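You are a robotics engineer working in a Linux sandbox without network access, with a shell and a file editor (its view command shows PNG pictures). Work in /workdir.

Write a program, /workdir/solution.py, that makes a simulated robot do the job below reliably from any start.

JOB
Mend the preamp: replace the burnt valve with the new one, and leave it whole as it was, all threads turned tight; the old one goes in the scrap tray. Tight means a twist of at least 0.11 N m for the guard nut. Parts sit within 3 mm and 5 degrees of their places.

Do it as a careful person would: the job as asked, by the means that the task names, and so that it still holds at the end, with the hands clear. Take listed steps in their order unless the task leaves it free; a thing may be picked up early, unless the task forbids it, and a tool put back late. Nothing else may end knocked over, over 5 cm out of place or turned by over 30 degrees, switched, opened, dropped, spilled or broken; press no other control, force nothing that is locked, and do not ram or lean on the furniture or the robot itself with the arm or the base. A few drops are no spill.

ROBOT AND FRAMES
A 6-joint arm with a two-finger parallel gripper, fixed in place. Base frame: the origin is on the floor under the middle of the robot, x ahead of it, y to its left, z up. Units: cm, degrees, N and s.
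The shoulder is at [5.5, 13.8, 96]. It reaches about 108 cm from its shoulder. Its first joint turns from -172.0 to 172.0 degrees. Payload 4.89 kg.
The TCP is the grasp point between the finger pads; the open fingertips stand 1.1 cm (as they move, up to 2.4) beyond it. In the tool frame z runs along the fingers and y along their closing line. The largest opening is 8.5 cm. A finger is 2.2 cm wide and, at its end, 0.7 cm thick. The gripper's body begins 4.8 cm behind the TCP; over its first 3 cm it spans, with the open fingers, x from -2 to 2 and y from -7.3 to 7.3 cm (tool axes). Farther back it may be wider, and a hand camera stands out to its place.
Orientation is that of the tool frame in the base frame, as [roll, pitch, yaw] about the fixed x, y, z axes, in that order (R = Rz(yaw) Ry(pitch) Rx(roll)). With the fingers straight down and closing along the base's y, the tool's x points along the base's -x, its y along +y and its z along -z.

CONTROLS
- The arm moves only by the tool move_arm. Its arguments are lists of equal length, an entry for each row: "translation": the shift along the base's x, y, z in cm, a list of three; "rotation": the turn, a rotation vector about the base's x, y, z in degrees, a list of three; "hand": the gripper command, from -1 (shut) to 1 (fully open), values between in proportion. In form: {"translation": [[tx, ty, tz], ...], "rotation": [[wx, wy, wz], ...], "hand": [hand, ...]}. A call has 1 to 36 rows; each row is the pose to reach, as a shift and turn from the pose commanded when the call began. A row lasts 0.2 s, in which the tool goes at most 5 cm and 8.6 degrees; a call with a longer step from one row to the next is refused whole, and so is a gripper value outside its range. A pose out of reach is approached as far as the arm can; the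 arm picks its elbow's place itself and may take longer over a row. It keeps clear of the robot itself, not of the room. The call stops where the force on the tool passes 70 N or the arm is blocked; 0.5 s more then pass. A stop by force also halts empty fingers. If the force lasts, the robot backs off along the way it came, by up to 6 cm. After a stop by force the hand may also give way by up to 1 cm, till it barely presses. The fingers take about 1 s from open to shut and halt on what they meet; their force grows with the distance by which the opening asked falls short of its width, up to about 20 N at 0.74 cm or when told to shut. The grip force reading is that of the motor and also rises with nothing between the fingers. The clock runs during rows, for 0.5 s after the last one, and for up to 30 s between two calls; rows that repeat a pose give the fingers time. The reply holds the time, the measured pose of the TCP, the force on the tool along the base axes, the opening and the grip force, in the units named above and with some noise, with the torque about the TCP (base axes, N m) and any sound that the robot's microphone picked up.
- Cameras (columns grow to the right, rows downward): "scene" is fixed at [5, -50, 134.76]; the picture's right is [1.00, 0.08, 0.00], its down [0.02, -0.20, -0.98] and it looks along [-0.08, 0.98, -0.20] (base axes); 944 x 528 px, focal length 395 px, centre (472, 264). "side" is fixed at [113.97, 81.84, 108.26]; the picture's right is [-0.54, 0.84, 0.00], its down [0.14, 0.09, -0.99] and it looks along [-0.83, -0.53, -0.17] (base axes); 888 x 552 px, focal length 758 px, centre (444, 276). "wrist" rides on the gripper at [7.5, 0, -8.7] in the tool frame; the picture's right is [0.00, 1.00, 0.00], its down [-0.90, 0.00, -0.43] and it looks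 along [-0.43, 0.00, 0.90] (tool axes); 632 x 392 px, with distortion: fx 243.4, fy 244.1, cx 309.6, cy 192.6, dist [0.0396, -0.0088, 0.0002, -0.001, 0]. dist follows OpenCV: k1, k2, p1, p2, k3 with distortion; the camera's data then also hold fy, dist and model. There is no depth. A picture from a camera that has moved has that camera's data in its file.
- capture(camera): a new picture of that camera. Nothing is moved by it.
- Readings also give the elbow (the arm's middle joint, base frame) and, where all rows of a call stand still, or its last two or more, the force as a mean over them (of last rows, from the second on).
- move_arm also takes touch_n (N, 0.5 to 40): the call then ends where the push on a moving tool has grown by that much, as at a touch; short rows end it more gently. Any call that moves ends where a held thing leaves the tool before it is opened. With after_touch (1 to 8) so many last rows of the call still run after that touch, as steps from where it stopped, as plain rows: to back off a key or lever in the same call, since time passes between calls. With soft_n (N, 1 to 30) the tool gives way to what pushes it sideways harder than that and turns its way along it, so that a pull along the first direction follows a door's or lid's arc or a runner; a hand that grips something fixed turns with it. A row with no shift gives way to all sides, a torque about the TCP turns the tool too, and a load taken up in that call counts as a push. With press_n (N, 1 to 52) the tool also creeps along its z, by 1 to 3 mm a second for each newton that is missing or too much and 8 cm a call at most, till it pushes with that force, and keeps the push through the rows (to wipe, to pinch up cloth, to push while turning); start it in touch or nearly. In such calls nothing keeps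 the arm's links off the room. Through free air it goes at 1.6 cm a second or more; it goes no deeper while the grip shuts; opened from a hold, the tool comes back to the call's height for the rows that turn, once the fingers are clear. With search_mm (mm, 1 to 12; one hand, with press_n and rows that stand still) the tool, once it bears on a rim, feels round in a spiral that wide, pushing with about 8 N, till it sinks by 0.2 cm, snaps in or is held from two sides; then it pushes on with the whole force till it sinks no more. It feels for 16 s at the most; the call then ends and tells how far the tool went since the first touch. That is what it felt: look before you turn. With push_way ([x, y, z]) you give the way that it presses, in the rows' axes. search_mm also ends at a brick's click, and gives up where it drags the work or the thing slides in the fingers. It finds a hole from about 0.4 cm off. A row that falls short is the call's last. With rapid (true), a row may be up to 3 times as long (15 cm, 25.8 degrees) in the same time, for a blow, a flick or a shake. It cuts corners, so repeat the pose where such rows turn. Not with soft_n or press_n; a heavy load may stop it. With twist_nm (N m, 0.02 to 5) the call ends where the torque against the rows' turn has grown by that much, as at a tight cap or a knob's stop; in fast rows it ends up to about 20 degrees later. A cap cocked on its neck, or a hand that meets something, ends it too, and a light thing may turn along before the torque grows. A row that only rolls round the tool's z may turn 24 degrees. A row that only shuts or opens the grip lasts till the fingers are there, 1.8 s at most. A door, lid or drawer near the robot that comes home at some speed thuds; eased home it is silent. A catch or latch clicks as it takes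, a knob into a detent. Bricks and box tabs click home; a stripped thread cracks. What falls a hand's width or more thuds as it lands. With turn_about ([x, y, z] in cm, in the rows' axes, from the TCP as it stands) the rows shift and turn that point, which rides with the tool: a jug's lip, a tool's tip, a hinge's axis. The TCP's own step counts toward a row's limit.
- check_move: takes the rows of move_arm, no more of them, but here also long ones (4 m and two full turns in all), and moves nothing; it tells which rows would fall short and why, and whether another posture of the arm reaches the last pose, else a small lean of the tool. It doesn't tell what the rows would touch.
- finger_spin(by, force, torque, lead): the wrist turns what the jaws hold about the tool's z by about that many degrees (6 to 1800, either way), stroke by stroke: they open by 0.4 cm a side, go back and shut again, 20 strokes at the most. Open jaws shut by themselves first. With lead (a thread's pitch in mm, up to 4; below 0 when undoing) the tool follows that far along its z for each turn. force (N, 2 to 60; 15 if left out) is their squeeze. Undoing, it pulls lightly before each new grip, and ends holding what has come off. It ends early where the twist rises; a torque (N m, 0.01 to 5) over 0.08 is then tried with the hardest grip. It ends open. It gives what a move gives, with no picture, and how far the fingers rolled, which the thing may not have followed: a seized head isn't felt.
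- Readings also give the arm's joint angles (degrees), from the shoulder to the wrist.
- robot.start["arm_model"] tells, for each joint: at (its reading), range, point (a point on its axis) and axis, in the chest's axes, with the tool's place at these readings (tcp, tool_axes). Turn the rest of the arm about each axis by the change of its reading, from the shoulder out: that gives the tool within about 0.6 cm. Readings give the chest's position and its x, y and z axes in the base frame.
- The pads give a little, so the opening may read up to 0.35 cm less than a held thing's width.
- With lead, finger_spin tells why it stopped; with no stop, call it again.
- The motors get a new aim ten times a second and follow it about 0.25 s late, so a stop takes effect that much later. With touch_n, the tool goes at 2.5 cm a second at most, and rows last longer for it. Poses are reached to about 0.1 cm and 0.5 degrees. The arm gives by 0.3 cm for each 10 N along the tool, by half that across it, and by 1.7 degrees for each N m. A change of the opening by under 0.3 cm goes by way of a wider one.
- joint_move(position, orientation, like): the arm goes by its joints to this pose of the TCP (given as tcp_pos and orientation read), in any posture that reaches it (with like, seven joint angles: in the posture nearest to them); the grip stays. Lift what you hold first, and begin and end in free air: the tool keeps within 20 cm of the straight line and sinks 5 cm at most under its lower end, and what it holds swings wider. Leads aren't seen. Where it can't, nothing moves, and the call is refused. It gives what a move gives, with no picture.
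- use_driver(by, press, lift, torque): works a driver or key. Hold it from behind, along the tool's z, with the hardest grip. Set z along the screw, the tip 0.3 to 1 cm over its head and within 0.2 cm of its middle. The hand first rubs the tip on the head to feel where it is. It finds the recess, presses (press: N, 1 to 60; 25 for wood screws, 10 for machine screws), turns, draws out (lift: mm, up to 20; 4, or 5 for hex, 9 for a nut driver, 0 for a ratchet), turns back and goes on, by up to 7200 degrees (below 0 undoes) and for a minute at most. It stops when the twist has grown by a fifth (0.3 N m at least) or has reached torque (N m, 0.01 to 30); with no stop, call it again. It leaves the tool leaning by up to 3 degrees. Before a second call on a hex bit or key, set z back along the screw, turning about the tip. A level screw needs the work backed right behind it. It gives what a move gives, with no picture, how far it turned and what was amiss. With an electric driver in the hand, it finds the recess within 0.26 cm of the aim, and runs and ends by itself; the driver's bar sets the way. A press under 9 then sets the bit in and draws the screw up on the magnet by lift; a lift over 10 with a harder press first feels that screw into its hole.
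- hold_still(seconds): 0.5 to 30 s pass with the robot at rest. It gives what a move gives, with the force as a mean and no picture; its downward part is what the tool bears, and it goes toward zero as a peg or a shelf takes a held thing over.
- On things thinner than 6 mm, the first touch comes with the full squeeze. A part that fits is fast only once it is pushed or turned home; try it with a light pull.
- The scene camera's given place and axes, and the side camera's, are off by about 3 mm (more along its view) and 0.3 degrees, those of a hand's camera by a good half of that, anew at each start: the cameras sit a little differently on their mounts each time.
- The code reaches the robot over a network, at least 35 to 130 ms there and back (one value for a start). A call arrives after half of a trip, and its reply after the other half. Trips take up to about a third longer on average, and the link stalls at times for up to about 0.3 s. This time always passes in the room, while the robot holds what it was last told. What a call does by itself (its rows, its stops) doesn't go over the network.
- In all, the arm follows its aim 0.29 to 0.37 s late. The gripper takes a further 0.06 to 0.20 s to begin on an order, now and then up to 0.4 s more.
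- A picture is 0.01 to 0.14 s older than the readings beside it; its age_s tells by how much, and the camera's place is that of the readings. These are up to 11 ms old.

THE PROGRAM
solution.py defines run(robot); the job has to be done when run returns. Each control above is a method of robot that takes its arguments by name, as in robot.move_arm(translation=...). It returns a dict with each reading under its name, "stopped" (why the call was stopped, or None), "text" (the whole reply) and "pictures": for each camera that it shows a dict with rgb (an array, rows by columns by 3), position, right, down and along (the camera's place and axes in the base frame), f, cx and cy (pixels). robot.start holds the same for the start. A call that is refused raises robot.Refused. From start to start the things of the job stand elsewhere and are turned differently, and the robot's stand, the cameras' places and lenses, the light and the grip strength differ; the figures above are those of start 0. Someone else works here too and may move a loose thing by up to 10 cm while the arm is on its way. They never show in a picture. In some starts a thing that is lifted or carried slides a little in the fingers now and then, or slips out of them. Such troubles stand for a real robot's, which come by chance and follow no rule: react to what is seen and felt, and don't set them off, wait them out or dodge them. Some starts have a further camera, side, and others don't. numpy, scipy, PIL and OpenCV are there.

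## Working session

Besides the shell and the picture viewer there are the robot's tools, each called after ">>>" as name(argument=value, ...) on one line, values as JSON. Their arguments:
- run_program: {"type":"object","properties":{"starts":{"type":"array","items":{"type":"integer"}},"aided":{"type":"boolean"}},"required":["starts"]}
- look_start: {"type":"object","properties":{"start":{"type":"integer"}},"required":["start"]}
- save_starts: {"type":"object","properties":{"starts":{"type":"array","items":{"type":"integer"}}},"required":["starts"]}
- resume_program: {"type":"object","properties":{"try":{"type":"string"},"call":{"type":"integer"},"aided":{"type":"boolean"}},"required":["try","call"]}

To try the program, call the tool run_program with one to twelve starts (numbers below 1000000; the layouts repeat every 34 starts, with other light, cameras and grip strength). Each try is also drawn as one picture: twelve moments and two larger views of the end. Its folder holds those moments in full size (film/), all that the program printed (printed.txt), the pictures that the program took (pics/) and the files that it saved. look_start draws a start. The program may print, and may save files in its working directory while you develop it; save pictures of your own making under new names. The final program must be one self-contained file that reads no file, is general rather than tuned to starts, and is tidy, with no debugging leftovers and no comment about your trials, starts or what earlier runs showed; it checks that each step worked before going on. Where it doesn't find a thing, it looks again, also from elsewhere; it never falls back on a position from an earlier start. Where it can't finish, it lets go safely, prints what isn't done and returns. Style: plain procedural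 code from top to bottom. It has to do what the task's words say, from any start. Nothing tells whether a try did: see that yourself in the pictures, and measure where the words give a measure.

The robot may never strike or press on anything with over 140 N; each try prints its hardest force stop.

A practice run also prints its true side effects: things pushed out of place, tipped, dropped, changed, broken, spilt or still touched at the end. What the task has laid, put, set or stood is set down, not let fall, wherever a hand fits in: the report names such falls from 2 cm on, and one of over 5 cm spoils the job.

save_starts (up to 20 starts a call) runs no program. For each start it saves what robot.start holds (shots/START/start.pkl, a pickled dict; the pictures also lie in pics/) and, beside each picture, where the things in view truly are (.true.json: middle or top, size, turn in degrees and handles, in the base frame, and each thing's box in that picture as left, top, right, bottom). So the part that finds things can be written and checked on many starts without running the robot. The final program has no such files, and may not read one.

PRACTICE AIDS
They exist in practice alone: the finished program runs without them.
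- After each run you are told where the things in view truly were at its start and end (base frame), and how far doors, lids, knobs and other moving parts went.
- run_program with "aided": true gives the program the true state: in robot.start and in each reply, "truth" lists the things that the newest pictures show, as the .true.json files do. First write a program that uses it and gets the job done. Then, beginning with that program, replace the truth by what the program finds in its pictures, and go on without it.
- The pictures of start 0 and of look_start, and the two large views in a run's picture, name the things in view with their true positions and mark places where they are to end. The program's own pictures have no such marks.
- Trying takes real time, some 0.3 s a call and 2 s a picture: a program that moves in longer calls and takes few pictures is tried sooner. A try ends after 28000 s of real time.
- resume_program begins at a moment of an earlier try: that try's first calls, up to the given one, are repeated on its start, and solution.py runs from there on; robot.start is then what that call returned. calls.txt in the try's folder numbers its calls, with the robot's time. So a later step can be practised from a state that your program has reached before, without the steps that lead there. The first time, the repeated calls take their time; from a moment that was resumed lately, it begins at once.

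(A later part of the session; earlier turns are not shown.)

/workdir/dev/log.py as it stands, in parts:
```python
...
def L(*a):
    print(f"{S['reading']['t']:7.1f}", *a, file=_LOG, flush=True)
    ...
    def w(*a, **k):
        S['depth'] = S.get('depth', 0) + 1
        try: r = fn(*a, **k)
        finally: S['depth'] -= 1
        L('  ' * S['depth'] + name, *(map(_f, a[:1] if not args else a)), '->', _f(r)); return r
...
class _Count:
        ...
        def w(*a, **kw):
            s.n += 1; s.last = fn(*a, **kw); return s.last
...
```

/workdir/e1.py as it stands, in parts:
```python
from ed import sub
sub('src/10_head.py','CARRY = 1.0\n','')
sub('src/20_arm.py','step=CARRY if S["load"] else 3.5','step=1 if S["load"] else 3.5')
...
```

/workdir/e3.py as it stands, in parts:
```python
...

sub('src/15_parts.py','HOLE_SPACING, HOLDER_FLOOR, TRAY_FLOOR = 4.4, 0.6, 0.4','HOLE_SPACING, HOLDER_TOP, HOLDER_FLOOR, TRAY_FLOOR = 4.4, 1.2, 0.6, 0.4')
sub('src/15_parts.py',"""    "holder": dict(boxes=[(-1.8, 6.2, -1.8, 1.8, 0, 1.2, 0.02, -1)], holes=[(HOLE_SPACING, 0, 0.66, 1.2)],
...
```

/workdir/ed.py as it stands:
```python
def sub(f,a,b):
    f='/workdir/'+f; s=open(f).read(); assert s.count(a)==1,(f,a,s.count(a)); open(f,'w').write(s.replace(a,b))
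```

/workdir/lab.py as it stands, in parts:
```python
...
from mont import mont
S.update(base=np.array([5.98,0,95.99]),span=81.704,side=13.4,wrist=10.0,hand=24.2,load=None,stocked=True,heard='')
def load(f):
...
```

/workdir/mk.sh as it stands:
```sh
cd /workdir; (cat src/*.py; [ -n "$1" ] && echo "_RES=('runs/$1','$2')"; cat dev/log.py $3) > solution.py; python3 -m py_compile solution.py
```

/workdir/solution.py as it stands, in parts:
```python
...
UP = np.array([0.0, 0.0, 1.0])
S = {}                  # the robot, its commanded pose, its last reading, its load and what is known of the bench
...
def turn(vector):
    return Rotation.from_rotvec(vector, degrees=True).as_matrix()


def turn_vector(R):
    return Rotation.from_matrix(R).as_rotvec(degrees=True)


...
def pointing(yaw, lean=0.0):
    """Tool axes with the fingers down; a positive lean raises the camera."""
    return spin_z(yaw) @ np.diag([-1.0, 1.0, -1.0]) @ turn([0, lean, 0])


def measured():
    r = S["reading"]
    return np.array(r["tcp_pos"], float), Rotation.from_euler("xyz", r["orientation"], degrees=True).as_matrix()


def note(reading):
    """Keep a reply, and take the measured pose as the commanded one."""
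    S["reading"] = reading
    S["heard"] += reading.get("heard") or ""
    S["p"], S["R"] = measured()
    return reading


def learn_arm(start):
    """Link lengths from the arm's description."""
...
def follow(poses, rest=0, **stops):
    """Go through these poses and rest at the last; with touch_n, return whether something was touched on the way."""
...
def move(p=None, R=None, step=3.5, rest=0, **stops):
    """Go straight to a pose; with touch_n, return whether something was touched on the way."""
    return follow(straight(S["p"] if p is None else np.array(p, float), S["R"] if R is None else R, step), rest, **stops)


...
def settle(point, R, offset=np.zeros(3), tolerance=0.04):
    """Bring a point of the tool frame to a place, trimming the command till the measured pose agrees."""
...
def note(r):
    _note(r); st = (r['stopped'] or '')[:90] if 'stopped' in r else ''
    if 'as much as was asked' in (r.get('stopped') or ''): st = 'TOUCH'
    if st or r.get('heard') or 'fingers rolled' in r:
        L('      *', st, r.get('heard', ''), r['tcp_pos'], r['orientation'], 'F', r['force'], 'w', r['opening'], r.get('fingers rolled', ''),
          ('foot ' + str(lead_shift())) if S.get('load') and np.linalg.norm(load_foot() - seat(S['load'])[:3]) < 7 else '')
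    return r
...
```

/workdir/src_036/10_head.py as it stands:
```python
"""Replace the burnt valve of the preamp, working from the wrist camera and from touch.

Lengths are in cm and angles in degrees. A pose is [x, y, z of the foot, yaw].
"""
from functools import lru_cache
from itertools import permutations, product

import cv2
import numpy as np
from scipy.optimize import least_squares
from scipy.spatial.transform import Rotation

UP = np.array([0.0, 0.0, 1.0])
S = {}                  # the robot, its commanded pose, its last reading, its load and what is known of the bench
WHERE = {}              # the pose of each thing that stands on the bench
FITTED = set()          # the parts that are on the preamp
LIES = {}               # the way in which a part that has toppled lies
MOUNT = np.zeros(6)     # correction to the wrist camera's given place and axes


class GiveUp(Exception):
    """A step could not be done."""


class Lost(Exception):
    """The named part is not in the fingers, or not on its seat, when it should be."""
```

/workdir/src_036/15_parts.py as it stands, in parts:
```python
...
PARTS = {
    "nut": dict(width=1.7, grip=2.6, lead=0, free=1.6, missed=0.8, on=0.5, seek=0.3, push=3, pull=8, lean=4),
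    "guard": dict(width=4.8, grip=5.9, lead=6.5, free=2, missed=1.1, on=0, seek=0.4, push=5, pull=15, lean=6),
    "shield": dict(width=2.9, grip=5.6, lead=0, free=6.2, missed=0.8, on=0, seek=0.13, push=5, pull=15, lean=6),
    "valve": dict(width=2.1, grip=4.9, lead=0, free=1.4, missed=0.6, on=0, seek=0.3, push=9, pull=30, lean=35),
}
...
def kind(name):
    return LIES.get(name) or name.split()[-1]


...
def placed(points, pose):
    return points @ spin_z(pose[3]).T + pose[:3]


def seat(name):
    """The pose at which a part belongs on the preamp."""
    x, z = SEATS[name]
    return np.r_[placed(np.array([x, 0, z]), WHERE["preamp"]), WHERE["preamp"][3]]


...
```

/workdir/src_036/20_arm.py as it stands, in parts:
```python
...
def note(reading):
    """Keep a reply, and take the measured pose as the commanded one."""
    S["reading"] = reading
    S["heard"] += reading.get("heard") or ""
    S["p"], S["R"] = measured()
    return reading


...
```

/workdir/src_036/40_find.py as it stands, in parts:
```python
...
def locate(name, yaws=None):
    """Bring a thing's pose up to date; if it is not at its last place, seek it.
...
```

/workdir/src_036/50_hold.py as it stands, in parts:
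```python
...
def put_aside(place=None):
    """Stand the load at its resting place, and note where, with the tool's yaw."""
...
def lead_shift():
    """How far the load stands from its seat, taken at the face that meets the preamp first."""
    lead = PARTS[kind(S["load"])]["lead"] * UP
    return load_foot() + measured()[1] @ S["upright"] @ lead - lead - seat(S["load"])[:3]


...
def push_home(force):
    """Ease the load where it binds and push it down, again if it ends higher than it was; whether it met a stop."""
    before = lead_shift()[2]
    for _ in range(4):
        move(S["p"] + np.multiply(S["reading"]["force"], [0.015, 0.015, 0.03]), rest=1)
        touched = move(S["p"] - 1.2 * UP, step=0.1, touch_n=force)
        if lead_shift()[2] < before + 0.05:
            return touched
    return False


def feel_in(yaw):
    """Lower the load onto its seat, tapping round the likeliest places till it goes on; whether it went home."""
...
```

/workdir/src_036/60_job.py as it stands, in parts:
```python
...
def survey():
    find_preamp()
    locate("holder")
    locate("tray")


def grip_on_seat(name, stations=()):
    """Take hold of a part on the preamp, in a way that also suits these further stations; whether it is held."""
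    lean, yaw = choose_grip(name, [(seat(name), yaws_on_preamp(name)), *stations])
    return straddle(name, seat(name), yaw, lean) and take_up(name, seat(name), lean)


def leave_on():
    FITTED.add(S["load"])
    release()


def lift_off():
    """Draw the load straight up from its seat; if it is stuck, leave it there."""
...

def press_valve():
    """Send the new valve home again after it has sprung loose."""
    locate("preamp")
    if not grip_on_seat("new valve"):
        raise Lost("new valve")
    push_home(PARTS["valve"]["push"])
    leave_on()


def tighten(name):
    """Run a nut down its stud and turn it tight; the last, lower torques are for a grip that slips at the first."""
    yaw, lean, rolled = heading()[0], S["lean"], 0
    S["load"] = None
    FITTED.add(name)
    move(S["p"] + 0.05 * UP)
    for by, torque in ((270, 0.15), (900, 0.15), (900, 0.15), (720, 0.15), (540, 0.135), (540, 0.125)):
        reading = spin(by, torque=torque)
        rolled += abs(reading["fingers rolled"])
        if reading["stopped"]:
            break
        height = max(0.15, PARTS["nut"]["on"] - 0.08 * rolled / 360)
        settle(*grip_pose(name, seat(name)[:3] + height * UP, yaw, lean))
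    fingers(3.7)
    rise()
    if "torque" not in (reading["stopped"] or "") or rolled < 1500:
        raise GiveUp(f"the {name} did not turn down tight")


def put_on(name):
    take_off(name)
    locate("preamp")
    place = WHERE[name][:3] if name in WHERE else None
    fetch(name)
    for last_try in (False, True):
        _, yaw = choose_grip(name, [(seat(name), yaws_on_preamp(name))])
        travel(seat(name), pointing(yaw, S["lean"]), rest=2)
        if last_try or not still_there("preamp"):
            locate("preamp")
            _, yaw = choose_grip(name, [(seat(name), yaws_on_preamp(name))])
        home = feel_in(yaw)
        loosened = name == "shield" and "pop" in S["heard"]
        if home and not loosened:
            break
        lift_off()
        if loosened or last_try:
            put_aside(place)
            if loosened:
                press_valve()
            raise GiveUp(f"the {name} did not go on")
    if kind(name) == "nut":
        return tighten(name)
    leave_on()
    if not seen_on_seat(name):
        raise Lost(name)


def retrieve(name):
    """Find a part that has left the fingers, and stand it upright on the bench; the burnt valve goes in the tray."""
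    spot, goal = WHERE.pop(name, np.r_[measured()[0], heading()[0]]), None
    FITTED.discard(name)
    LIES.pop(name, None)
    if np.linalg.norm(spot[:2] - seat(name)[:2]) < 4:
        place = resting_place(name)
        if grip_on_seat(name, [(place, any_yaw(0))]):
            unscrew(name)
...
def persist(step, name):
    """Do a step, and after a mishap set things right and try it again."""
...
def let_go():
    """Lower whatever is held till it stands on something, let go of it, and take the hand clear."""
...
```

```bash
cd /workdir && awk '$1>740 && $1<1300' runs/036_start70/log.txt | cut -c1-200 | grep  "\*\|inhand\|STEP\|follow\|choose\|locate pre\|centre\|!!!\|take_up" | sed 's/  */ /g'; echo; awk '$1>700 && $1<900' runs/036_start83/log.txt | cut -c1-200 | grep  "\*\|inhand\|STEP\|follow\|choose\|locate pre\|centre\|!!!\|take_up"| sed 's/  */ /g'
```

```text
 742.9 * TOUCH snap [61.68, 44.96, 85.05] [180.0, 0.1, 149.5] F [0.0, -1.4, -1.4] w 2.1 foot [-0.04 -0.08 0. ]
 745.8 * TOUCH [61.68, 44.96, 85.05] [179.9, 0.0, 149.5] F [-0.2, 0.4, -0.6] w 2.1 foot [-0.04 -0.07 0. ]
 751.9 === STEP put_on:shield call 214 real 754
 759.2 locate preamp -> [ 61.73 45.03 76. -30.77]
 764.0 choose_grip shield -> [0.00 -60.77]
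 766.7 choose_grip shield -> [0.00 29.23]
 782.3 centre shield [80.69 19.01 76. ] -60.77 -> [80.7 19. 76. ]
 798.0 take_up shield [80.7 19. 76. ] 0.00 -> True
 799.8 choose_grip shield -> [0.00 -30.77]
 807.8 pic 046_preamp inhand [0.03 0.04 2.74] foot [ 0.03 -0. 5.65] tilt 0
 812.8 pic 047_shield inhand [-0.01 -0.02 2.79] foot [ 0.03 -0. 5.65] tilt 0
 812.8 follow_slide [ 0.03 -0. 5.65] [0.03 0. 5.65]
 827.0 * pop [61.71, 45.08, 88.05] [179.8, -0.4, 149.0] F [-0.1, -0.6, 0.3] w 2.86 foot [-0.07 0.1 2.5 ]
 831.7 * TOUCH [61.76, 45.1, 86.35] [179.8, -0.3, 149.0] F [0.4, -0.9, 0.9] w 2.86 foot [-0.01 0.11 0.8 ]
 837.1 * TOUCH [61.77, 45.02, 85.66] [-180.0, 0.0, 149.4] F [0.7, 0.1, 0.1] w 2.86 foot [0.01 0. 0.11]
 840.0 * TOUCH [61.77, 45.01, 85.66] [-180.0, 0.0, 149.4] F [0.1, -0.2, 0.4] w 2.86 foot [ 0.01 -0.01 0.11]
 843.7 choose_grip shield -> [0.00 -60.60]
 855.7 * TOUCH [80.68, 19.03, 81.66] [180.0, 0.2, 119.2] F [0.0, -0.1, 0.4] w 2.86 
 867.9 locate preamp -> [ 61.73 45.03 76. -30.77]
 867.9 choose_grip new valve -> [0.00 -30.77]
 883.5 take_up new valve [ 61.73 45.03 80.1 -30.77] 0.00 -> True
 886.0 * TOUCH snap [61.68, 44.99, 84.88] [179.9, 0.2, 149.4] F [-0.9, -1.7, 0.2] w 2.08 foot [-0.02 -0.05 -0.15]
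 889.5 !!! GiveUp the shield did not go on
 896.8 locate preamp -> [ 61.73 45.03 76. -30.77]
 901.1 choose_grip shield -> [0.00 -60.60]
 903.6 choose_grip shield -> [0.00 29.40]
 925.5 centre shield [80.63 19.08 76. ] -60.60 -> [80.63 19.06 76. ]
 939.9 take_up shield [80.63 19.06 76. ] 0.00 -> True
 941.6 choose_grip shield -> [0.00 -30.77]
 949.7 pic 054_preamp inhand [ 0.02 -0.05 2.8 ] foot [ 0.01 -0. 5.74] tilt 0
 954.6 pic 055_shield inhand [-0.06 -0.03 2.85] foot [ 0.01 -0. 5.74] tilt 0
 954.6 follow_slide [ 0.01 -0. 5.74] [0.01 0. 5.74]
 967.6 * pop [61.71, 45.05, 88.32] [-179.8, 0.1, 149.0] F [0.6, -0.2, -0.3] w 2.87 foot [-0.03 -0. 2.68]
 972.9 * TOUCH [61.63, 45.05, 86.41] [-179.8, 0.2, 149.0] F [0.2, 0.2, -0.1] w 2.87 foot [-0.1 -0.01 0.77]
 982.7 * TOUCH [61.73, 44.99, 85.76] [179.7, 0.2, 149.1] F [1.0, -0.4, 0.6] w 2.87 foot [ 0.02 -0.02 0.12]
 985.2 * TOUCH [61.73, 44.98, 85.64] [179.8, 0.2, 149.1] F [-0.1, 0.7, 0.8] w 2.87 foot [ 0.02 -0.04 0. ]
 989.0 choose_grip shield -> [0.00 -60.90]
 1001.1 * TOUCH [80.76, 19.03, 81.72] [-179.7, 0.0, 119.4] F [0.0, 0.0, 0.3] w 2.87 
 1013.1 locate preamp -> [ 61.73 45.03 76. -30.77]
 1013.1 choose_grip new valve -> [0.00 -30.77]
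 1030.3 * snap [61.64, 44.99, 84.9] [179.9, -0.1, 149.2] F [-1.4, -1.9, -0.6] w 2.08 
 1030.3 take_up new valve [ 61.73 45.03 80.1 -30.77] 0.00 -> True
 1033.5 * TOUCH [61.64, 44.98, 84.9] [179.8, -0.1, 149.2] F [0.1, -0.5, 0.1] w 2.08 foot [-0.03 -0.07 -0. ]
 1037.0 !!! GiveUp the shield did not go on
 1044.5 locate preamp -> [ 61.73 45.03 76. -30.77]
 1049.0 choose_grip shield -> [0.00 -60.90]
 1051.6 choose_grip shield -> [0.00 29.10]
 1067.4 centre shield [80.73 19.08 76. ] -60.90 -> [80.75 19.04 76. ]
 1089.0 take_up shield [80.75 19.04 76. ] 0.00 -> True
 1090.8 choose_grip shield -> [0.00 -30.77]
 1099.8 pic 062_preamp inhand [ 0.04 -0.03 2.61] foot [-0.02 -0. 5.53] tilt 0
 1104.7 pic 063_shield inhand [-0.05 0.04 2.62] foot [-0.02 -0. 5.53] tilt 0
 1104.7 follow_slide [-0.02 -0. 5.53] [-0.02 0. 5.53]
 1123.8 * TOUCH pop [61.61, 45.05, 86.25] [-179.7, -0.1, 149.3] F [-0.7, 0.3, -0.5] w 2.89 foot [-0.13 -0.01 0.82]
 1135.0 * TOUCH [61.76, 45.08, 86.24] [-180.0, 0.1, 148.9] F [-0.1, -0.1, -0.7] w 2.89 foot [0.05 0.03 0.81]
 1139.0 * TOUCH [61.68, 45.07, 86.24] [-180.0, 0.1, 149.4] F [-0.4, 0.5, -0.1] w 2.89 foot [-0.03 0.02 0.81]
 1151.3 * TOUCH [61.8, 44.99, 85.51] [-179.8, 0.1, 149.1] F [0.0, -0.2, 0.7] w 2.89 foot [ 0.08 -0.07 0.08]
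 1154.2 * TOUCH [61.82, 45.0, 85.55] [-179.8, 0.1, 149.1] F [-0.4, -0.6, -0.3] w 2.89 foot [ 0.1 -0.06 0.12]
 1157.9 choose_grip shield -> [0.00 -60.90]
 1169.8 * TOUCH [80.65, 18.97, 81.54] [179.6, 0.0, 119.1] F [-0.1, 0.1, -0.4] w 2.89 
 1182.2 locate preamp -> [ 61.73 45.03 76. -30.77]
 1182.2 choose_grip new valve -> [0.00 -30.77]
 1197.3 take_up new valve [ 61.73 45.03 80.1 -30.77] 0.00 -> True
 1200.3 * TOUCH snap [61.71, 44.97, 84.85] [-180.0, 0.1, 149.0] F [-0.8, -4.1, 1.1] w 2.06 foot [-0.04 -0.05 -0.11]
 1204.2 !!! GiveUp the shield did not go on
 1211.9 locate preamp -> [ 61.73 45.03 76. -30.77]
 1216.2 choose_grip shield -> [0.00 -62.10]
 1218.6 choose_grip shield -> [0.00 27.90]
 1238.6 centre shield [80.77 19.01 76. ] -62.10 -> [80.79 18.97 76. ]
 1254.0 take_up shield [80.79 18.97 76. ] 0.00 -> True
 1255.8 choose_grip shield -> [0.00 -30.77]
 1263.8 pic 070_preamp inhand [-0.08 0.01 2.65] foot [-0.04 -0. 5.56] tilt 0
 1268.7 pic 071_shield inhand [-0.01 0.02 2.69] foot [-0.04 -0. 5.56] tilt 0
 1268.7 follow_slide [-0.04 -0. 5.56] [-0.04 0. 5.56]
 1290.1 * TOUCH [61.76, 45.07, 86.23] [-179.8, 0.0, 149.4] F [0.6, -0.5, 0.7] w 2.88 foot [ 0.06 -0. 0.77]

 704.5 take_up burnt valve [ 80.29 43.81 80.11 -23.7 ] 0.00 -> True
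 706.3 * pop [80.35, 43.71, 86.26] [180.0, 0.0, 156.2] F [0.0, 1.1, 0.9] w 2.05 foot [ 0.05 -0.1 1.28]
 708.3 choose_grip burnt valve -> [0.00 -23.65]
 715.0 pic 033_tray inhand [ 0.05 -0. 2.23] foot [0.01 0. 4.87] tilt 0
 719.0 * TOUCH [60.46, 42.9, 81.26] [180.0, 0.0, 156.2] F [0.5, -0.1, 0.3] w 2.05 
 728.0 === STEP put_on:new valve call 185 real 749
 735.3 locate preamp -> [ 80.29 43.81 76.01 -23.7 ]
 739.5 choose_grip new valve -> [0.00 -23.70]
 760.3 take_up new valve [87.63 33.92 76.61] 0.00 -> True
 762.0 choose_grip new valve -> [0.00 -23.70]
 766.0 pic 040_preamp inhand [-0.05 0.03 2.26] foot [-0.06 0. 4.83] tilt 0
 777.1 * TOUCH [80.39, 44.28, 85.54] [179.9, -0.1, 156.6] F [0.2, -0.1, 1.0] w 2.08 foot [0.15 0.45 0.6 ]
 778.0 follow_slide [-0.06 0. 4.83] [-0.06 0. 4.83]
 782.4 * TOUCH [80.23, 43.79, 85.44] [179.9, -0.1, 156.1] F [-0.1, 0.1, -0.5] w 2.08 foot [-0.01 -0.04 0.5 ]
 787.4 * TOUCH [80.27, 43.93, 85.55] [-179.7, 0.3, 156.6] F [-0.1, 0.1, 0.1] w 2.08 foot [0.05 0.06 0.61]
 791.5 * TOUCH [80.18, 43.8, 85.41] [179.9, 0.0, 156.1] F [-0.2, -1.1, 0.1] w 2.08 foot [-0.05 -0.03 0.47]
 802.5 * TOUCH [80.17, 43.88, 85.53] [179.9, -0.1, 156.6] F [0.6, -0.5, 0.0] w 2.08 foot [-0.07 0.05 0.59]
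 806.6 * TOUCH [80.27, 43.82, 85.48] [-179.6, 0.2, 156.1] F [-1.1, -0.4, 0.7] w 2.08 foot [ 0.04 -0.06 0.54]
 817.4 * TOUCH [80.26, 43.91, 85.54] [-179.7, 0.3, 156.6] F [0.6, -0.1, -1.0] w 2.08 foot [0.04 0.04 0.6 ]
 823.9 * TOUCH [80.39, 43.89, 85.53] [179.9, -0.1, 156.1] F [0.8, 0.7, 1.2] w 2.08 foot [0.15 0.06 0.59]
 834.8 * TOUCH [80.25, 43.78, 85.44] [179.9, -0.2, 156.1] F [-1.1, -0.9, 0.0] w 2.08 foot [ 0. -0.04 0.5 ]
 845.6 * TOUCH [80.14, 43.96, 85.53] [179.7, -0.3, 156.0] F [0.5, 0.3, 0.1] w 2.08 foot [-0.11 0.16 0.59]
 856.7 * TOUCH [80.24, 43.78, 85.43] [-179.8, 0.0, 156.5] F [-1.6, -1.3, -0.4] w 2.08 foot [-0. -0.07 0.49]
 867.7 * TOUCH [80.38, 43.8, 85.54] [179.7, -0.3, 156.5] F [0.9, -0.2, 0.4] w 2.08 foot [ 0.13 -0. 0.6 ]
 878.8 * TOUCH [80.22, 43.98, 85.53] [-180.0, 0.1, 156.0] F [-0.5, 0.2, -0.8] w 2.08 foot [-0.01 0.14 0.59]
 889.5 * TOUCH snap [80.18, 43.79, 84.93] [180.0, 0.1, 156.0] F [0.0, -0.6, -1.5] w 2.08 foot [-0.05 -0.05 -0.01]
 893.0 * TOUCH [80.18, 43.79, 84.93] [-179.9, 0.3, 156.1] F [1.3, -2.7, 0.0] w 2.08 foot [-0.03 -0.07 -0.01]
 899.1 === STEP put_on:shield call 309 real 900
```

```bash
cd /workdir && cat > t33.py <<'EOF'
import glob,re,sys,numpy as np
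np.set_printoptions(precision=2,suppress=True,linewidth=200)
D=[]
for f in sorted(glob.glob('runs/029*/log.txt')+glob.glob('runs/03[056]*/log.txt')):
    step='';T={};pre=None
    for l in open(f):
        if 'STEP' in l: step=l.split('STEP')[1].split(' call')[0].strip()
        if 'locate preamp' in l: pre=np.array([float(x) for x in re.findall(r'\[(.*?)\]',l)[-1].split()])
        if 'put_on' in step and 'TOUCH' in l and 'foot [' in l:
            F=eval(re.search(r'F (\[.*?\])',l).group(1)); ft=[float(x) for x in re.search(r'foot \[(.*?)\]',l).group(1).split()]
            T.setdefault(step[7:],[]).append(np.r_[ft,F,pre])
    if 'shield' in T and 'new valve' in T: D.append((f[5:-8],{k:np.array(v) for k,v in T.items()}))
from scipy.optimize import minimize
for part,thr,skip in (('shield',.4,0),('inner nut',.62,1),('outer nut',.62,1)):
  for name,fg in (('pos',0),('pos+force',.015)):
    out=[]
    for g in (0,.3,.5,.7,1):
        r=[];y=[]
        for n,T in D:
            if part not in T: continue
            v=T['new valve'][-1]; b=v[:2]+fg*v[3:5]
            for t in T[part][skip:-1]:
                if np.linalg.norm(t[6:8]-v[6:8])<.01 and np.linalg.norm(t[:2])<.35: r.append(np.linalg.norm(t[:2]-g*b)); y.append(t[2]<thr)
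        r=np.array(r);y=np.array(y)
        nll=lambda w:np.sum(np.log1p(np.exp(np.where(y,-1,1)*(w[0]-r)*w[1]*30)))
        s=minimize(nll,[.08,1]); out.append(f'{g}: {s.fun:.1f} r50={s.x[0]:.3f}')
    print(part,name,len(y),y.sum(),out)
B=np.array([T['new valve'][-1][:2] for n,T in D]); print(len(B),B.mean(0),B.std(0))
EOF
python3 t33.py; grep -l "pop" runs/0[23]*/log.txt | while read f; do awk -v f=$f '/STEP/{s=$0} /pop/ && s ~ /put_on/ {print f, $0}' $f; done | sed 's/  */ /g' | cut -c1-170
```

```text
shield pos 78 56 ['0: 46.1 r50=0.212', '0.3: 45.4 r50=0.145', '0.5: 44.7 r50=0.133', '0.7: 44.2 r50=0.131', '1: 43.9 r50=0.140']
shield pos+force 78 56 ['0: 46.1 r50=0.212', '0.3: 45.3 r50=0.142', '0.5: 44.6 r50=0.131', '0.7: 44.2 r50=0.133', '1: 44.2 r50=0.148']
inner nut pos 72 40 ['0: 49.4 r50=0.171', '0.3: 49.1 r50=0.104', '0.5: 48.7 r50=0.094', '0.7: 48.2 r50=0.092', '1: 47.4 r50=0.095']
inner nut pos+force 72 40 ['0: 49.4 r50=0.171', '0.3: 48.9 r50=0.098', '0.5: 48.4 r50=0.092', '0.7: 47.8 r50=0.092', '1: 46.9 r50=0.099']
outer nut pos 93 41 ['0: 62.1 r50=0.051', '0.3: 61.5 r50=0.056', '0.5: 61.2 r50=0.059', '0.7: 60.9 r50=0.062', '1: 60.6 r50=0.068']
outer nut pos+force 93 41 ['0: 62.1 r50=0.051', '0.3: 61.2 r50=0.058', '0.5: 60.3 r50=0.064', '0.7: 59.4 r50=0.069', '1: 58.6 r50=0.078']
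44 [-0.   -0.01] [0.04 0.03]
runs/029_start8/log.txt 737.6 * pop [66.72, 40.14, 86.13] [-179.9, 0.0, 84.9] F [-0.1, -0.8, 0.9] w 2.06 foot [-0.05 -0.01 -0.46]
runs/029_start8/log.txt 770.3 * pop [66.69, 40.14, 86.11] [179.9, 0.0, 84.9] F [-0.5, -0.4, -0.4] w 2.06 foot [-0.06 -0.01 0.27]
runs/030_start46/log.txt 856.3 * TOUCH pop [53.69, 47.47, 85.61] [180.0, 0.0, 130.0] F [-0.5, -0.1, 1.0] w 2.89 foot [-0.04 0.1 0.11]
runs/033_start8/log.txt 1127.7 * pop [66.71, 40.16, 85.41] [-179.9, 0.1, 84.6] F [-0.1, -0.8, -0.3] w 4.91 
runs/036_start70/log.txt 827.0 * pop [61.71, 45.08, 88.05] [179.8, -0.4, 149.0] F [-0.1, -0.6, 0.3] w 2.86 foot [-0.07 0.1 2.5 ]
runs/036_start70/log.txt 967.6 * pop [61.71, 45.05, 88.32] [-179.8, 0.1, 149.0] F [0.6, -0.2, -0.3] w 2.87 foot [-0.03 -0. 2.68]
runs/036_start70/log.txt 1123.8 * TOUCH pop [61.61, 45.05, 86.25] [-179.7, -0.1, 149.3] F [-0.7, 0.3, -0.5] w 2.89 foot [-0.13 -0.01 0.82]
```

```bash
cd /workdir && cat > dev/wander.py <<'EOF'
def run(robot):
    S.update(robot=robot, width=0, load=None, heard="", bench=76)
    note(robot.start); learn_arm(robot.start)
    np.set_printoptions(precision=2, suppress=True, linewidth=200)
    off = np.array([0, 0, 5.6])
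    def err(p, R):
        at, ax = measured(); return np.r_[(at + ax @ off - p)[:2], turn_vector(ax @ R.T)[:2]]
    def settle2(point, R, lift):
        move(point - R @ off + lift * UP, R, step=1); move(S['p'] - lift * UP, step=.3, rest=1)
        for k in range(6):
            at, axes = measured()
            miss, twist = point - at - axes @ off, turn_vector(R @ axes.T)
            if np.linalg.norm(miss[:2]) < .04 and abs(miss[2]) < 0.12 and np.linalg.norm(twist) < 0.5: return k
            trim = turn(0.5 * twist); p, Rr = S["p"] + 0.8 * miss - (trim @ axes - axes) @ off, trim @ S["R"]
            follow([(p + z * UP, Rr) for z in (lift / 2, lift, lift, lift * .75, lift / 2, lift / 4, 0)], rest=1)
        return 6
    for xy, yaw in (((61.7, 45), -31), ((80, 43), -24), ((72, 54), -60)):
        R = pointing(yaw); p = np.r_[xy, 94.]
        move(p + 10 * UP, R)
        for mode in (0, 0, 1, 2.5):
            move(p + 9 * UP + np.random.uniform(-1, 1, 3), R)
            k = settle2(p, R, mode) if mode else settle(p, R, off)
            out = [err(p, R)]
            for dz in (.3, .5, 1, 1.5, 2):
                move(S['p'] - dz * UP, step=.1, rest=1); out.append(err(p, R))
            print(xy, mode, k, *[f'{e[:2]}' for e in out], out[0][2:], out[-1][2:])
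EOF
cat src/*.py dev/wander.py > solution.py
```

```text
(no output)
```

>>> run_program(starts=[70], aided=true)

```text
start 70: the program ran to its end; ended at 322 s after 135 calls; force stops 0; side effects: none; picture: runs/037_start70/film.png
truly, at the start (base frame, cm): valve preamp middle [58.5, 46.4, 81.6], turned -31.0 degrees; valve shield middle [61.7, 44.9, 82.8], turned -31.0 degrees; valve guard middle [61.7, 44.9, 83.2], turned -31.0 degrees; new valve middle [68.7, 36.1, 79.2], turned -31.0 degrees; guard nut middle [58.6, 46.8, 87.1], turned -31.0 degrees; guard nut middle [64.8, 43.1, 87.1], turned -31.0 degrees; scrap top [61.5, 62.9, 76.4], turned -29.0 degrees
truly, at the end (base frame, cm): valve preamp middle [58.5, 46.4, 81.6], turned -31.0 degrees; valve shield middle [61.7, 44.9, 82.8], turned -31.0 degrees; valve guard middle [61.7, 44.9, 83.2], turned -31.0 degrees; new valve middle [68.7, 36.1, 79.2], turned -31.0 degrees; guard nut middle [58.6, 46.8, 87.1], turned -31.0 degrees; guard nut middle [64.8, 43.1, 87.1], turned -31.0 degrees; scrap top [61.5, 62.9, 76.4], turned -29.0 degrees; scrap tray middle [61.5, 62.9, 77.1], turned -29.0 degrees; valve holder middle [69.9, 38.0, 76.6], turned -31.0 degrees; pliers middle [67.0, 77.7, 76.8], turned -17.0 degrees; open pedal shell middle [88.0, 73.2, 77.8], turned -69.0 degrees; tool drawer middle [70.3, 47.0, 62.3], slid to 0.0 (shut 0.0, open 32.0); pedal circuit board middle [100.1, 64.7, 77.0], turned -41.0 degrees; solder reel middle [98.3, 80.6, 77.4], turned -25.0 degrees; heat knob middle [106.4, 76.0, 82.2], turned to 0.0 degrees (shut 0.0, open 270.0); notebook middle [78.5, 92.6, 76.6], turned 32.0 degrees
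truly, parts that move: tool drawer slides from 0 (shut) to 320 (open) mm: 0 at the start, 0 to 0 on the way, 0 at the end; heat knob turns from 0 (shut) to 270 (open) degrees: 0 at the start, 0 to 0 on the way, 0 at the end
(61.7, 45) 0 None [0.03 0.01] [0.03 0.09] [ 0.1  -0.03] [ 0.07 -0.01] [ 0.05 -0.01] [ 0.03 -0.01] [-0.12  0.19] [ 0.31 -0.07]
(61.7, 45) 0 None [ 0.03 -0.02] [ 0.05 -0.03] [-0.1  -0.02] [ 0.   -0.01] [-0.01 -0.11] [ 0.02 -0.06] [-0.  0.] [-0.  0.]
(61.7, 45) 1 3 [0.02 0.02] [-0.02  0.13] [-0.12  0.07] [0.04 0.14] [-0.06  0.08] [ 0.05 -0.01] [-0.  0.] [-0.  0.]
(61.7, 45) 2.5 6 [ 0.02 -0.12] [ 0.05 -0.11] [ 0.05 -0.11] [-0.04 -0.12] [-0.02 -0.12] [ 0.   -0.16] [ 0. -0.] [ 0. -0.]
(80, 43) 0 None [-0.03 -0.  ] [-0.16 -0.07] [-0.09 -0.  ] [-0.07 -0.01] [-0.02  0.01] [-0.12 -0.15] [-0.13 -0.05] [-0.13 -0.05]
(80, 43) 0 None [-0.04 -0.01] [-0.13  0.02] [-0.07 -0.08] [ 0.05 -0.12] [-0.    0.07] [-0.09 -0.03] [-0.13 -0.05] [ 0.37 -0.16]
(80, 43) 1 6 [ 0.11 -0.12] [-0.01 -0.1 ] [ 0.08 -0.15] [ 0.1  -0.03] [ 0.1  -0.07] [ 0.04 -0.15] [-0.08 -0.18] [-0.08 -0.18]
(80, 43) 2.5 6 [ 0.08 -0.  ] [0.11 0.08] [ 0.14 -0.03] [0.06 0.06] [0.12 0.05] [0.06 0.02] [-0.04 -0.09] [-0.04 -0.09]
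(72, 54) 0 None [0.02 0.09] [-0.04  0.04] [0.07 0.01] [0.03 0.13] [ 0.12 -0.02] [ 0.01 -0.07] [ 0.01 -0.22] [ 0.01 -0.22]
(72, 54) 0 None [ 0.   -0.04] [ 0.   -0.03] [ 0.07 -0.08] [-0.03 -0.07] [-0.05  0.09] [-0.09  0.01] [ 0.01 -0.22] [ 0.01 -0.22]
(72, 54) 1 2 [-0.01 -0.02] [-0.  0.] [-0.05  0.  ] [ 0.03 -0.09] [-0.    0.01] [-0.01 -0.12] [0.21 0.24] [0.21 0.24]
(72, 54) 2.5 6 [-0.04  0.09] [-0.06  0.2 ] [-0.05  0.2 ] [0.1 0.1] [0.04 0.08] [-0.11  0.16] [ 0.14 -0.04] [ 0.14 -0.04]
```

```bash
cd /workdir && grep -n "heard" src/*.py dev/*.py | cut -c1-160 && grep -ho "^ *[0-9.]* *\* .*\] \[" runs/03[456]*/log.txt | sed 's/^ *[0-9.]* *\* //; s/ *\[.*//' | sort | uniq -c | sort -rn | head -20
```

```text
src/20_arm.py:38:    S["heard"] += reading.get("heard") or ""
src/50_hold.py:318:    S["heard"] = ""
src/50_hold.py:326:        snapped = "snap" in S["heard"] and kind(name) == "valve"
src/60_job.py:138:        loosened = name == "shield" and "pop" in S["heard"]
src/60_job.py:225:    S.update(robot=robot, width=8.5, load=None, stocked=True, heard="", wood=np.array([0.26, 0.58, 5.0]))
dev/aided1.py:32:    print('   inhand',tag,name,d.round(2),t['tilt'],'w',r['opening'],r['grasp_force'],r.get('heard',''))
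dev/aided1.py:57:    if 'heard' in r or tag.startswith('spin') or (r['stopped'] and 'as much as was asked' not in r['stopped']): _show(tag,r)
dev/aided2.py:33:    if np.linalg.norm(d-S['d0'])>.2 or t['tilt']>1: print('   inhand',r['t'],tag,name,d.round(2),t['tilt'],'w',r['opening'],r['grasp_force'],r.
dev/aided2.py:58:    if 'heard' in r or tag.startswith('spin') or (r['stopped'] and 'as much as was asked' not in r['stopped']): _show(tag,r)
dev/base.py:79:    if tag=='go' and not r['stopped'] and 'heard' not in r: return
dev/base.py:86:    if 'heard' in r: print('capture heard',r['heard'])
dev/log.py:45:    if st or r.get('heard') or 'fingers rolled' in r:
dev/log.py:46:        L('      *', st, r.get('heard', ''), r['tcp_pos'], r['orientation'], 'F', r['force'], 'w', r['opening'], r.get('fingers rolled', ''),
dev/wander.py:2:    S.update(robot=robot, width=0, load=None, heard="", bench=76)
    661 TOUCH
    282 
     64 it has come off its thread and is still held
     50 the twist at the wrist rose to the torque asked for
     32  pop
     30 TOUCH snap
      7  thud
      1 the grip shut on nothing
      1 stopped in row 5: the held thing left the tool; the commanded pose is now the measured one
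      1 stopped in row 13: the held thing left the tool; the commanded pose is now the measured on
      1 stopped in row 11: the held thing left the tool; the commanded pose is now the measured on
      1 TOUCH pop
      1  snap
```

```bash
cd /workdir && python3 - <<'EOF'
from ed import sub
sub('src/20_arm.py','''    S["heard"] += reading.get("heard") or ""
''','''    heard = reading.get("heard") or ""
    if "pop" in heard or "snap" in heard:
        S["loose"] = heard.rfind("pop") > heard.rfind("snap")
''')
sub('src/20_arm.py','''    """Keep a reply, and take the measured pose as the commanded one."""''','''    """Keep a reply, and take the measured pose as the commanded one. A valve snaps into the socket and pops out of it."""''')
sub('src/50_hold.py','''    S["heard"] = ""
''','''    S["loose"] |= name == "new valve"
''')
sub('src/50_hold.py','''        snapped = "snap" in S["heard"] and kind(name) == "valve"
''','''        snapped = name == "new valve" and not S["loose"]
''')
sub('src/15_parts.py','''    return np.r_[placed(np.array([x, 0, z]), WHERE["preamp"]), WHERE["preamp"][3]]''',
'''    return np.r_[placed(np.array([x, 0, z]), WHERE["preamp"]) + S["bias"], WHERE["preamp"][3]]''')
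sub('src/15_parts.py','''    """The pose at which a part belongs on the preamp."""''','''    """The pose at which a part belongs on the preamp, as seen, and corrected by where the socket was felt."""''')
sub('src/50_hold.py','''        move(S["p"] + np.multiply(S["reading"]["force"], [0.015, 0.015, 0.03]), rest=1)''','''        move(S["p"] + GIVE * S["reading"]["force"], rest=1)''')
sub('src/10_head.py','''UP = np.array([0.0, 0.0, 1.0])
''','''UP = np.array([0.0, 0.0, 1.0])
GIVE = np.array([0.015, 0.015, 0.03])   # how far the upright hand yields to one newton
''')
sub('src/60_job.py','''def leave_on():
    FITTED.add(S["load"])
''','''def leave_on():
    if S["load"] == "new valve":
        S["bias"] = S["bias"] + 0.7 * (lead_shift() + GIVE * S["reading"]["force"]) * [1, 1, 0]
    FITTED.add(S["load"])
''')
s=open('src/60_job.py').read()
a=s.index('def press_valve():'); b=s.index('def tighten(')
s=s[:a]+'''def valve_is_loose():
    return "new valve" in FITTED and S["loose"]


'''+s[b:]
s=s.replace('''        home = feel_in(yaw)
        loosened = name == "shield" and "pop" in S["heard"]
        if home and not loosened:
            break
        lift_off()
        if loosened or last_try:
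            put_aside(place)
            if loosened:
                press_valve()
            raise GiveUp(f"the {name} did not go on")
''','''        if feel_in(yaw) and not valve_is_loose():
            break
        lift_off()
        if valve_is_loose():
            return put_aside(place)
        if last_try:
            put_aside(place)
            raise GiveUp(f"the {name} did not go on")
    S["loose"] = False
''')
s=s.replace('''def retrieve(name):''','''def press_in(name):
    """Push a valve that has sprung loose till it snaps home, or else put it in afresh."""
    if name in FITTED:
        locate("preamp")
        if not grip_on_seat(name):
            raise Lost(name)
        push_home(PARTS["valve"]["push"])
        leave_on()
    if name not in FITTED or valve_is_loose():
        put_on(name)


def retrieve(name):''')
a=s.index('def run(robot):')
s=s[:a]+'''def run(robot):
    S.update(robot=robot, width=8.5, load=None, stocked=True, loose=False, bias=0, wood=np.array([0.26, 0.58, 5.0]))
    covers = ("outer nut", "inner nut", "guard", "shield")
    FITTED.update(covers, ["burnt valve"])
    note(robot.start)
    learn_arm(robot.start)
    open_up, close_up = [(take_off, name) for name in covers], [(put_on, name) for name in covers[::-1]]
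    steps, reworks = open_up + [(take_off, "burnt valve"), (put_on, "new valve")] + close_up, 0
    try:
        survey()
        while steps:
            persist(*steps[0])
            steps.pop(0)
            if valve_is_loose() and (press_in, "new valve") not in steps:
                steps, reworks = open_up + [(press_in, "new valve")] + close_up, reworks + 1
            if reworks > 6:
                raise GiveUp("the new valve keeps springing loose")
        print("Done: the new valve is in, the preamp is closed and tight, and the burnt valve is in the scrap tray.")
    except (GiveUp, Lost, robot.Refused) as reason:
        left = "; ".join(f"{step.__name__.replace('_', ' ')} the {name}" for step, name in steps)
        print(f"Stopped: {reason}. Not done: {left}.")
    let_go()
'''
open('src/60_job.py','w').write(s)
sub('dev/log.py',' press_valve ',' ')
sub('lab.py',"stocked=True,heard=''","stocked=True,loose=False,bias=0")
EOF
./mk.sh; cat src/10_head.py | sed -n 10,22p; awk '$1>280 && $1<345' runs/036_start75/log.txt | cut -c1-220 | grep -v "share\|is_there\|inspect" | sed 's/  */ /g'
```

```text
from scipy.optimize import least_squares
from scipy.spatial.transform import Rotation

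UP = np.array([0.0, 0.0, 1.0])
GIVE = np.array([0.015, 0.015, 0.03])   # how far the upright hand yields to one newton
S = {}                  # the robot, its commanded pose, its last reading, its load and what is known of the bench
WHERE = {}              # the pose of each thing that stands on the bench
FITTED = set()          # the parts that are on the preamp
LIES = {}               # the way in which a part that has toppled lies
MOUNT = np.zeros(6)     # correction to the wrist camera's given place and axes


class GiveUp(Exception):
 291.5 * it has come off its thread and is still held [75.42, 34.57, 90.15] [179.7, 0.5, -14.0] F [-0.7, 0.4, -0.4] w 1.65 -720.0 foot [-0.1 0.13 1.08]
 292.9 unscrew outer nut -> None
 295.2 * stopped in row 5: the held thing left the tool; the commanded pose is now the measured one [75.4, 34.54, 91.32] [179.7, 0.5, -14.0] F [-0.2, -0.4, -0.7] w 0.0 foot [-0.04 0.08 2.25]
 295.2 !!! Lost outer nut
 304.4 pic 017_None 
 304.4 free_place outer nut [] -> [76.54 23.66 75.97]
 304.4 choose_grip outer nut -> [0.00 16.43]
 312.5 * TOUCH [75.44, 34.42, 90.44] [179.8, 0.2, -163.4] F [0.2, 0.0, 0.9] w 3.75 
 313.5 straddle outer nut [ 75.42 34.45 86.47 -48.76] 16.43 0.00 -> False
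 315.6 pic 018_preamp 
 315.6 fallen ['1.50 lying nut [ 72.7 35.4 86.5 100.9]', '0.98 None [72.8 35.3 86.5 0. ]', '0.86 lying nut [ 69.8 41.6 79.9 107.4]'] TRUE [([70.8, 39.9, 87.1], -49.0, 0), ([72.8, 35.5, 87.4], 9.0, 90)]
 319.9 pic 019_preamp 
 319.9 fallen ['1.55 lying nut [72.7 35.4 86.5 99.4]', '0.96 None [72.7 35.5 86.5 0. ]'] TRUE [([70.8, 39.9, 87.1], -49.0, 0), ([72.8, 35.5, 87.4], 9.0, 90)]
 319.9 refine outer nut [ 0. -0. 0. 0.43] 1.0
 319.9 find_fallen outer nut [ 75.4 34.54 91.32 166. ] -> [72.72 35.39 86.47 99.88]
 329.2 pic 020_None 
 333.3 pic 021_None 
 333.3 work_place outer nut [72.72 35.39 86.47 99.88] -> [ 76.54 23.66 75.97 -111.84]
 333.3 !!! GiveUp there is no way to get at the outer nut or its place
 333.3 choose_grip outer nut -> [0.00 99.88]
```

```bash
cd /workdir && cat > dev/pop.py <<'EOF'

_tap = tap; _PP = dict(n=0, g=0)
def _mode(): return int(S['robot'].start['pictures']['wrist']['rgb'].sum()) % 3
def tap(R, aim, height):
    if S['load'] == 'shield' and _PP['n'] == 0 and _mode() == 0:
        _PP['n'] = 1; L('!!! FORCED offset'); aim = aim + [.3, 0, 0]
    return _tap(R, aim, height)
_sos = seen_on_seat
def seen_on_seat(name):
    if name == 'guard' and not _PP['g'] and _mode() == 1:
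        _PP['g'] = 1; L('!!! FORCED loose'); S['loose'] = True
    return _sos(name)
_SEED = 5
_P.update(nut=.35, guard=.35, shield=.35, valve=.45)
EOF
./mk.sh "" "" "dev/drop.py dev/pop.py"
```

```text
(no output)
```

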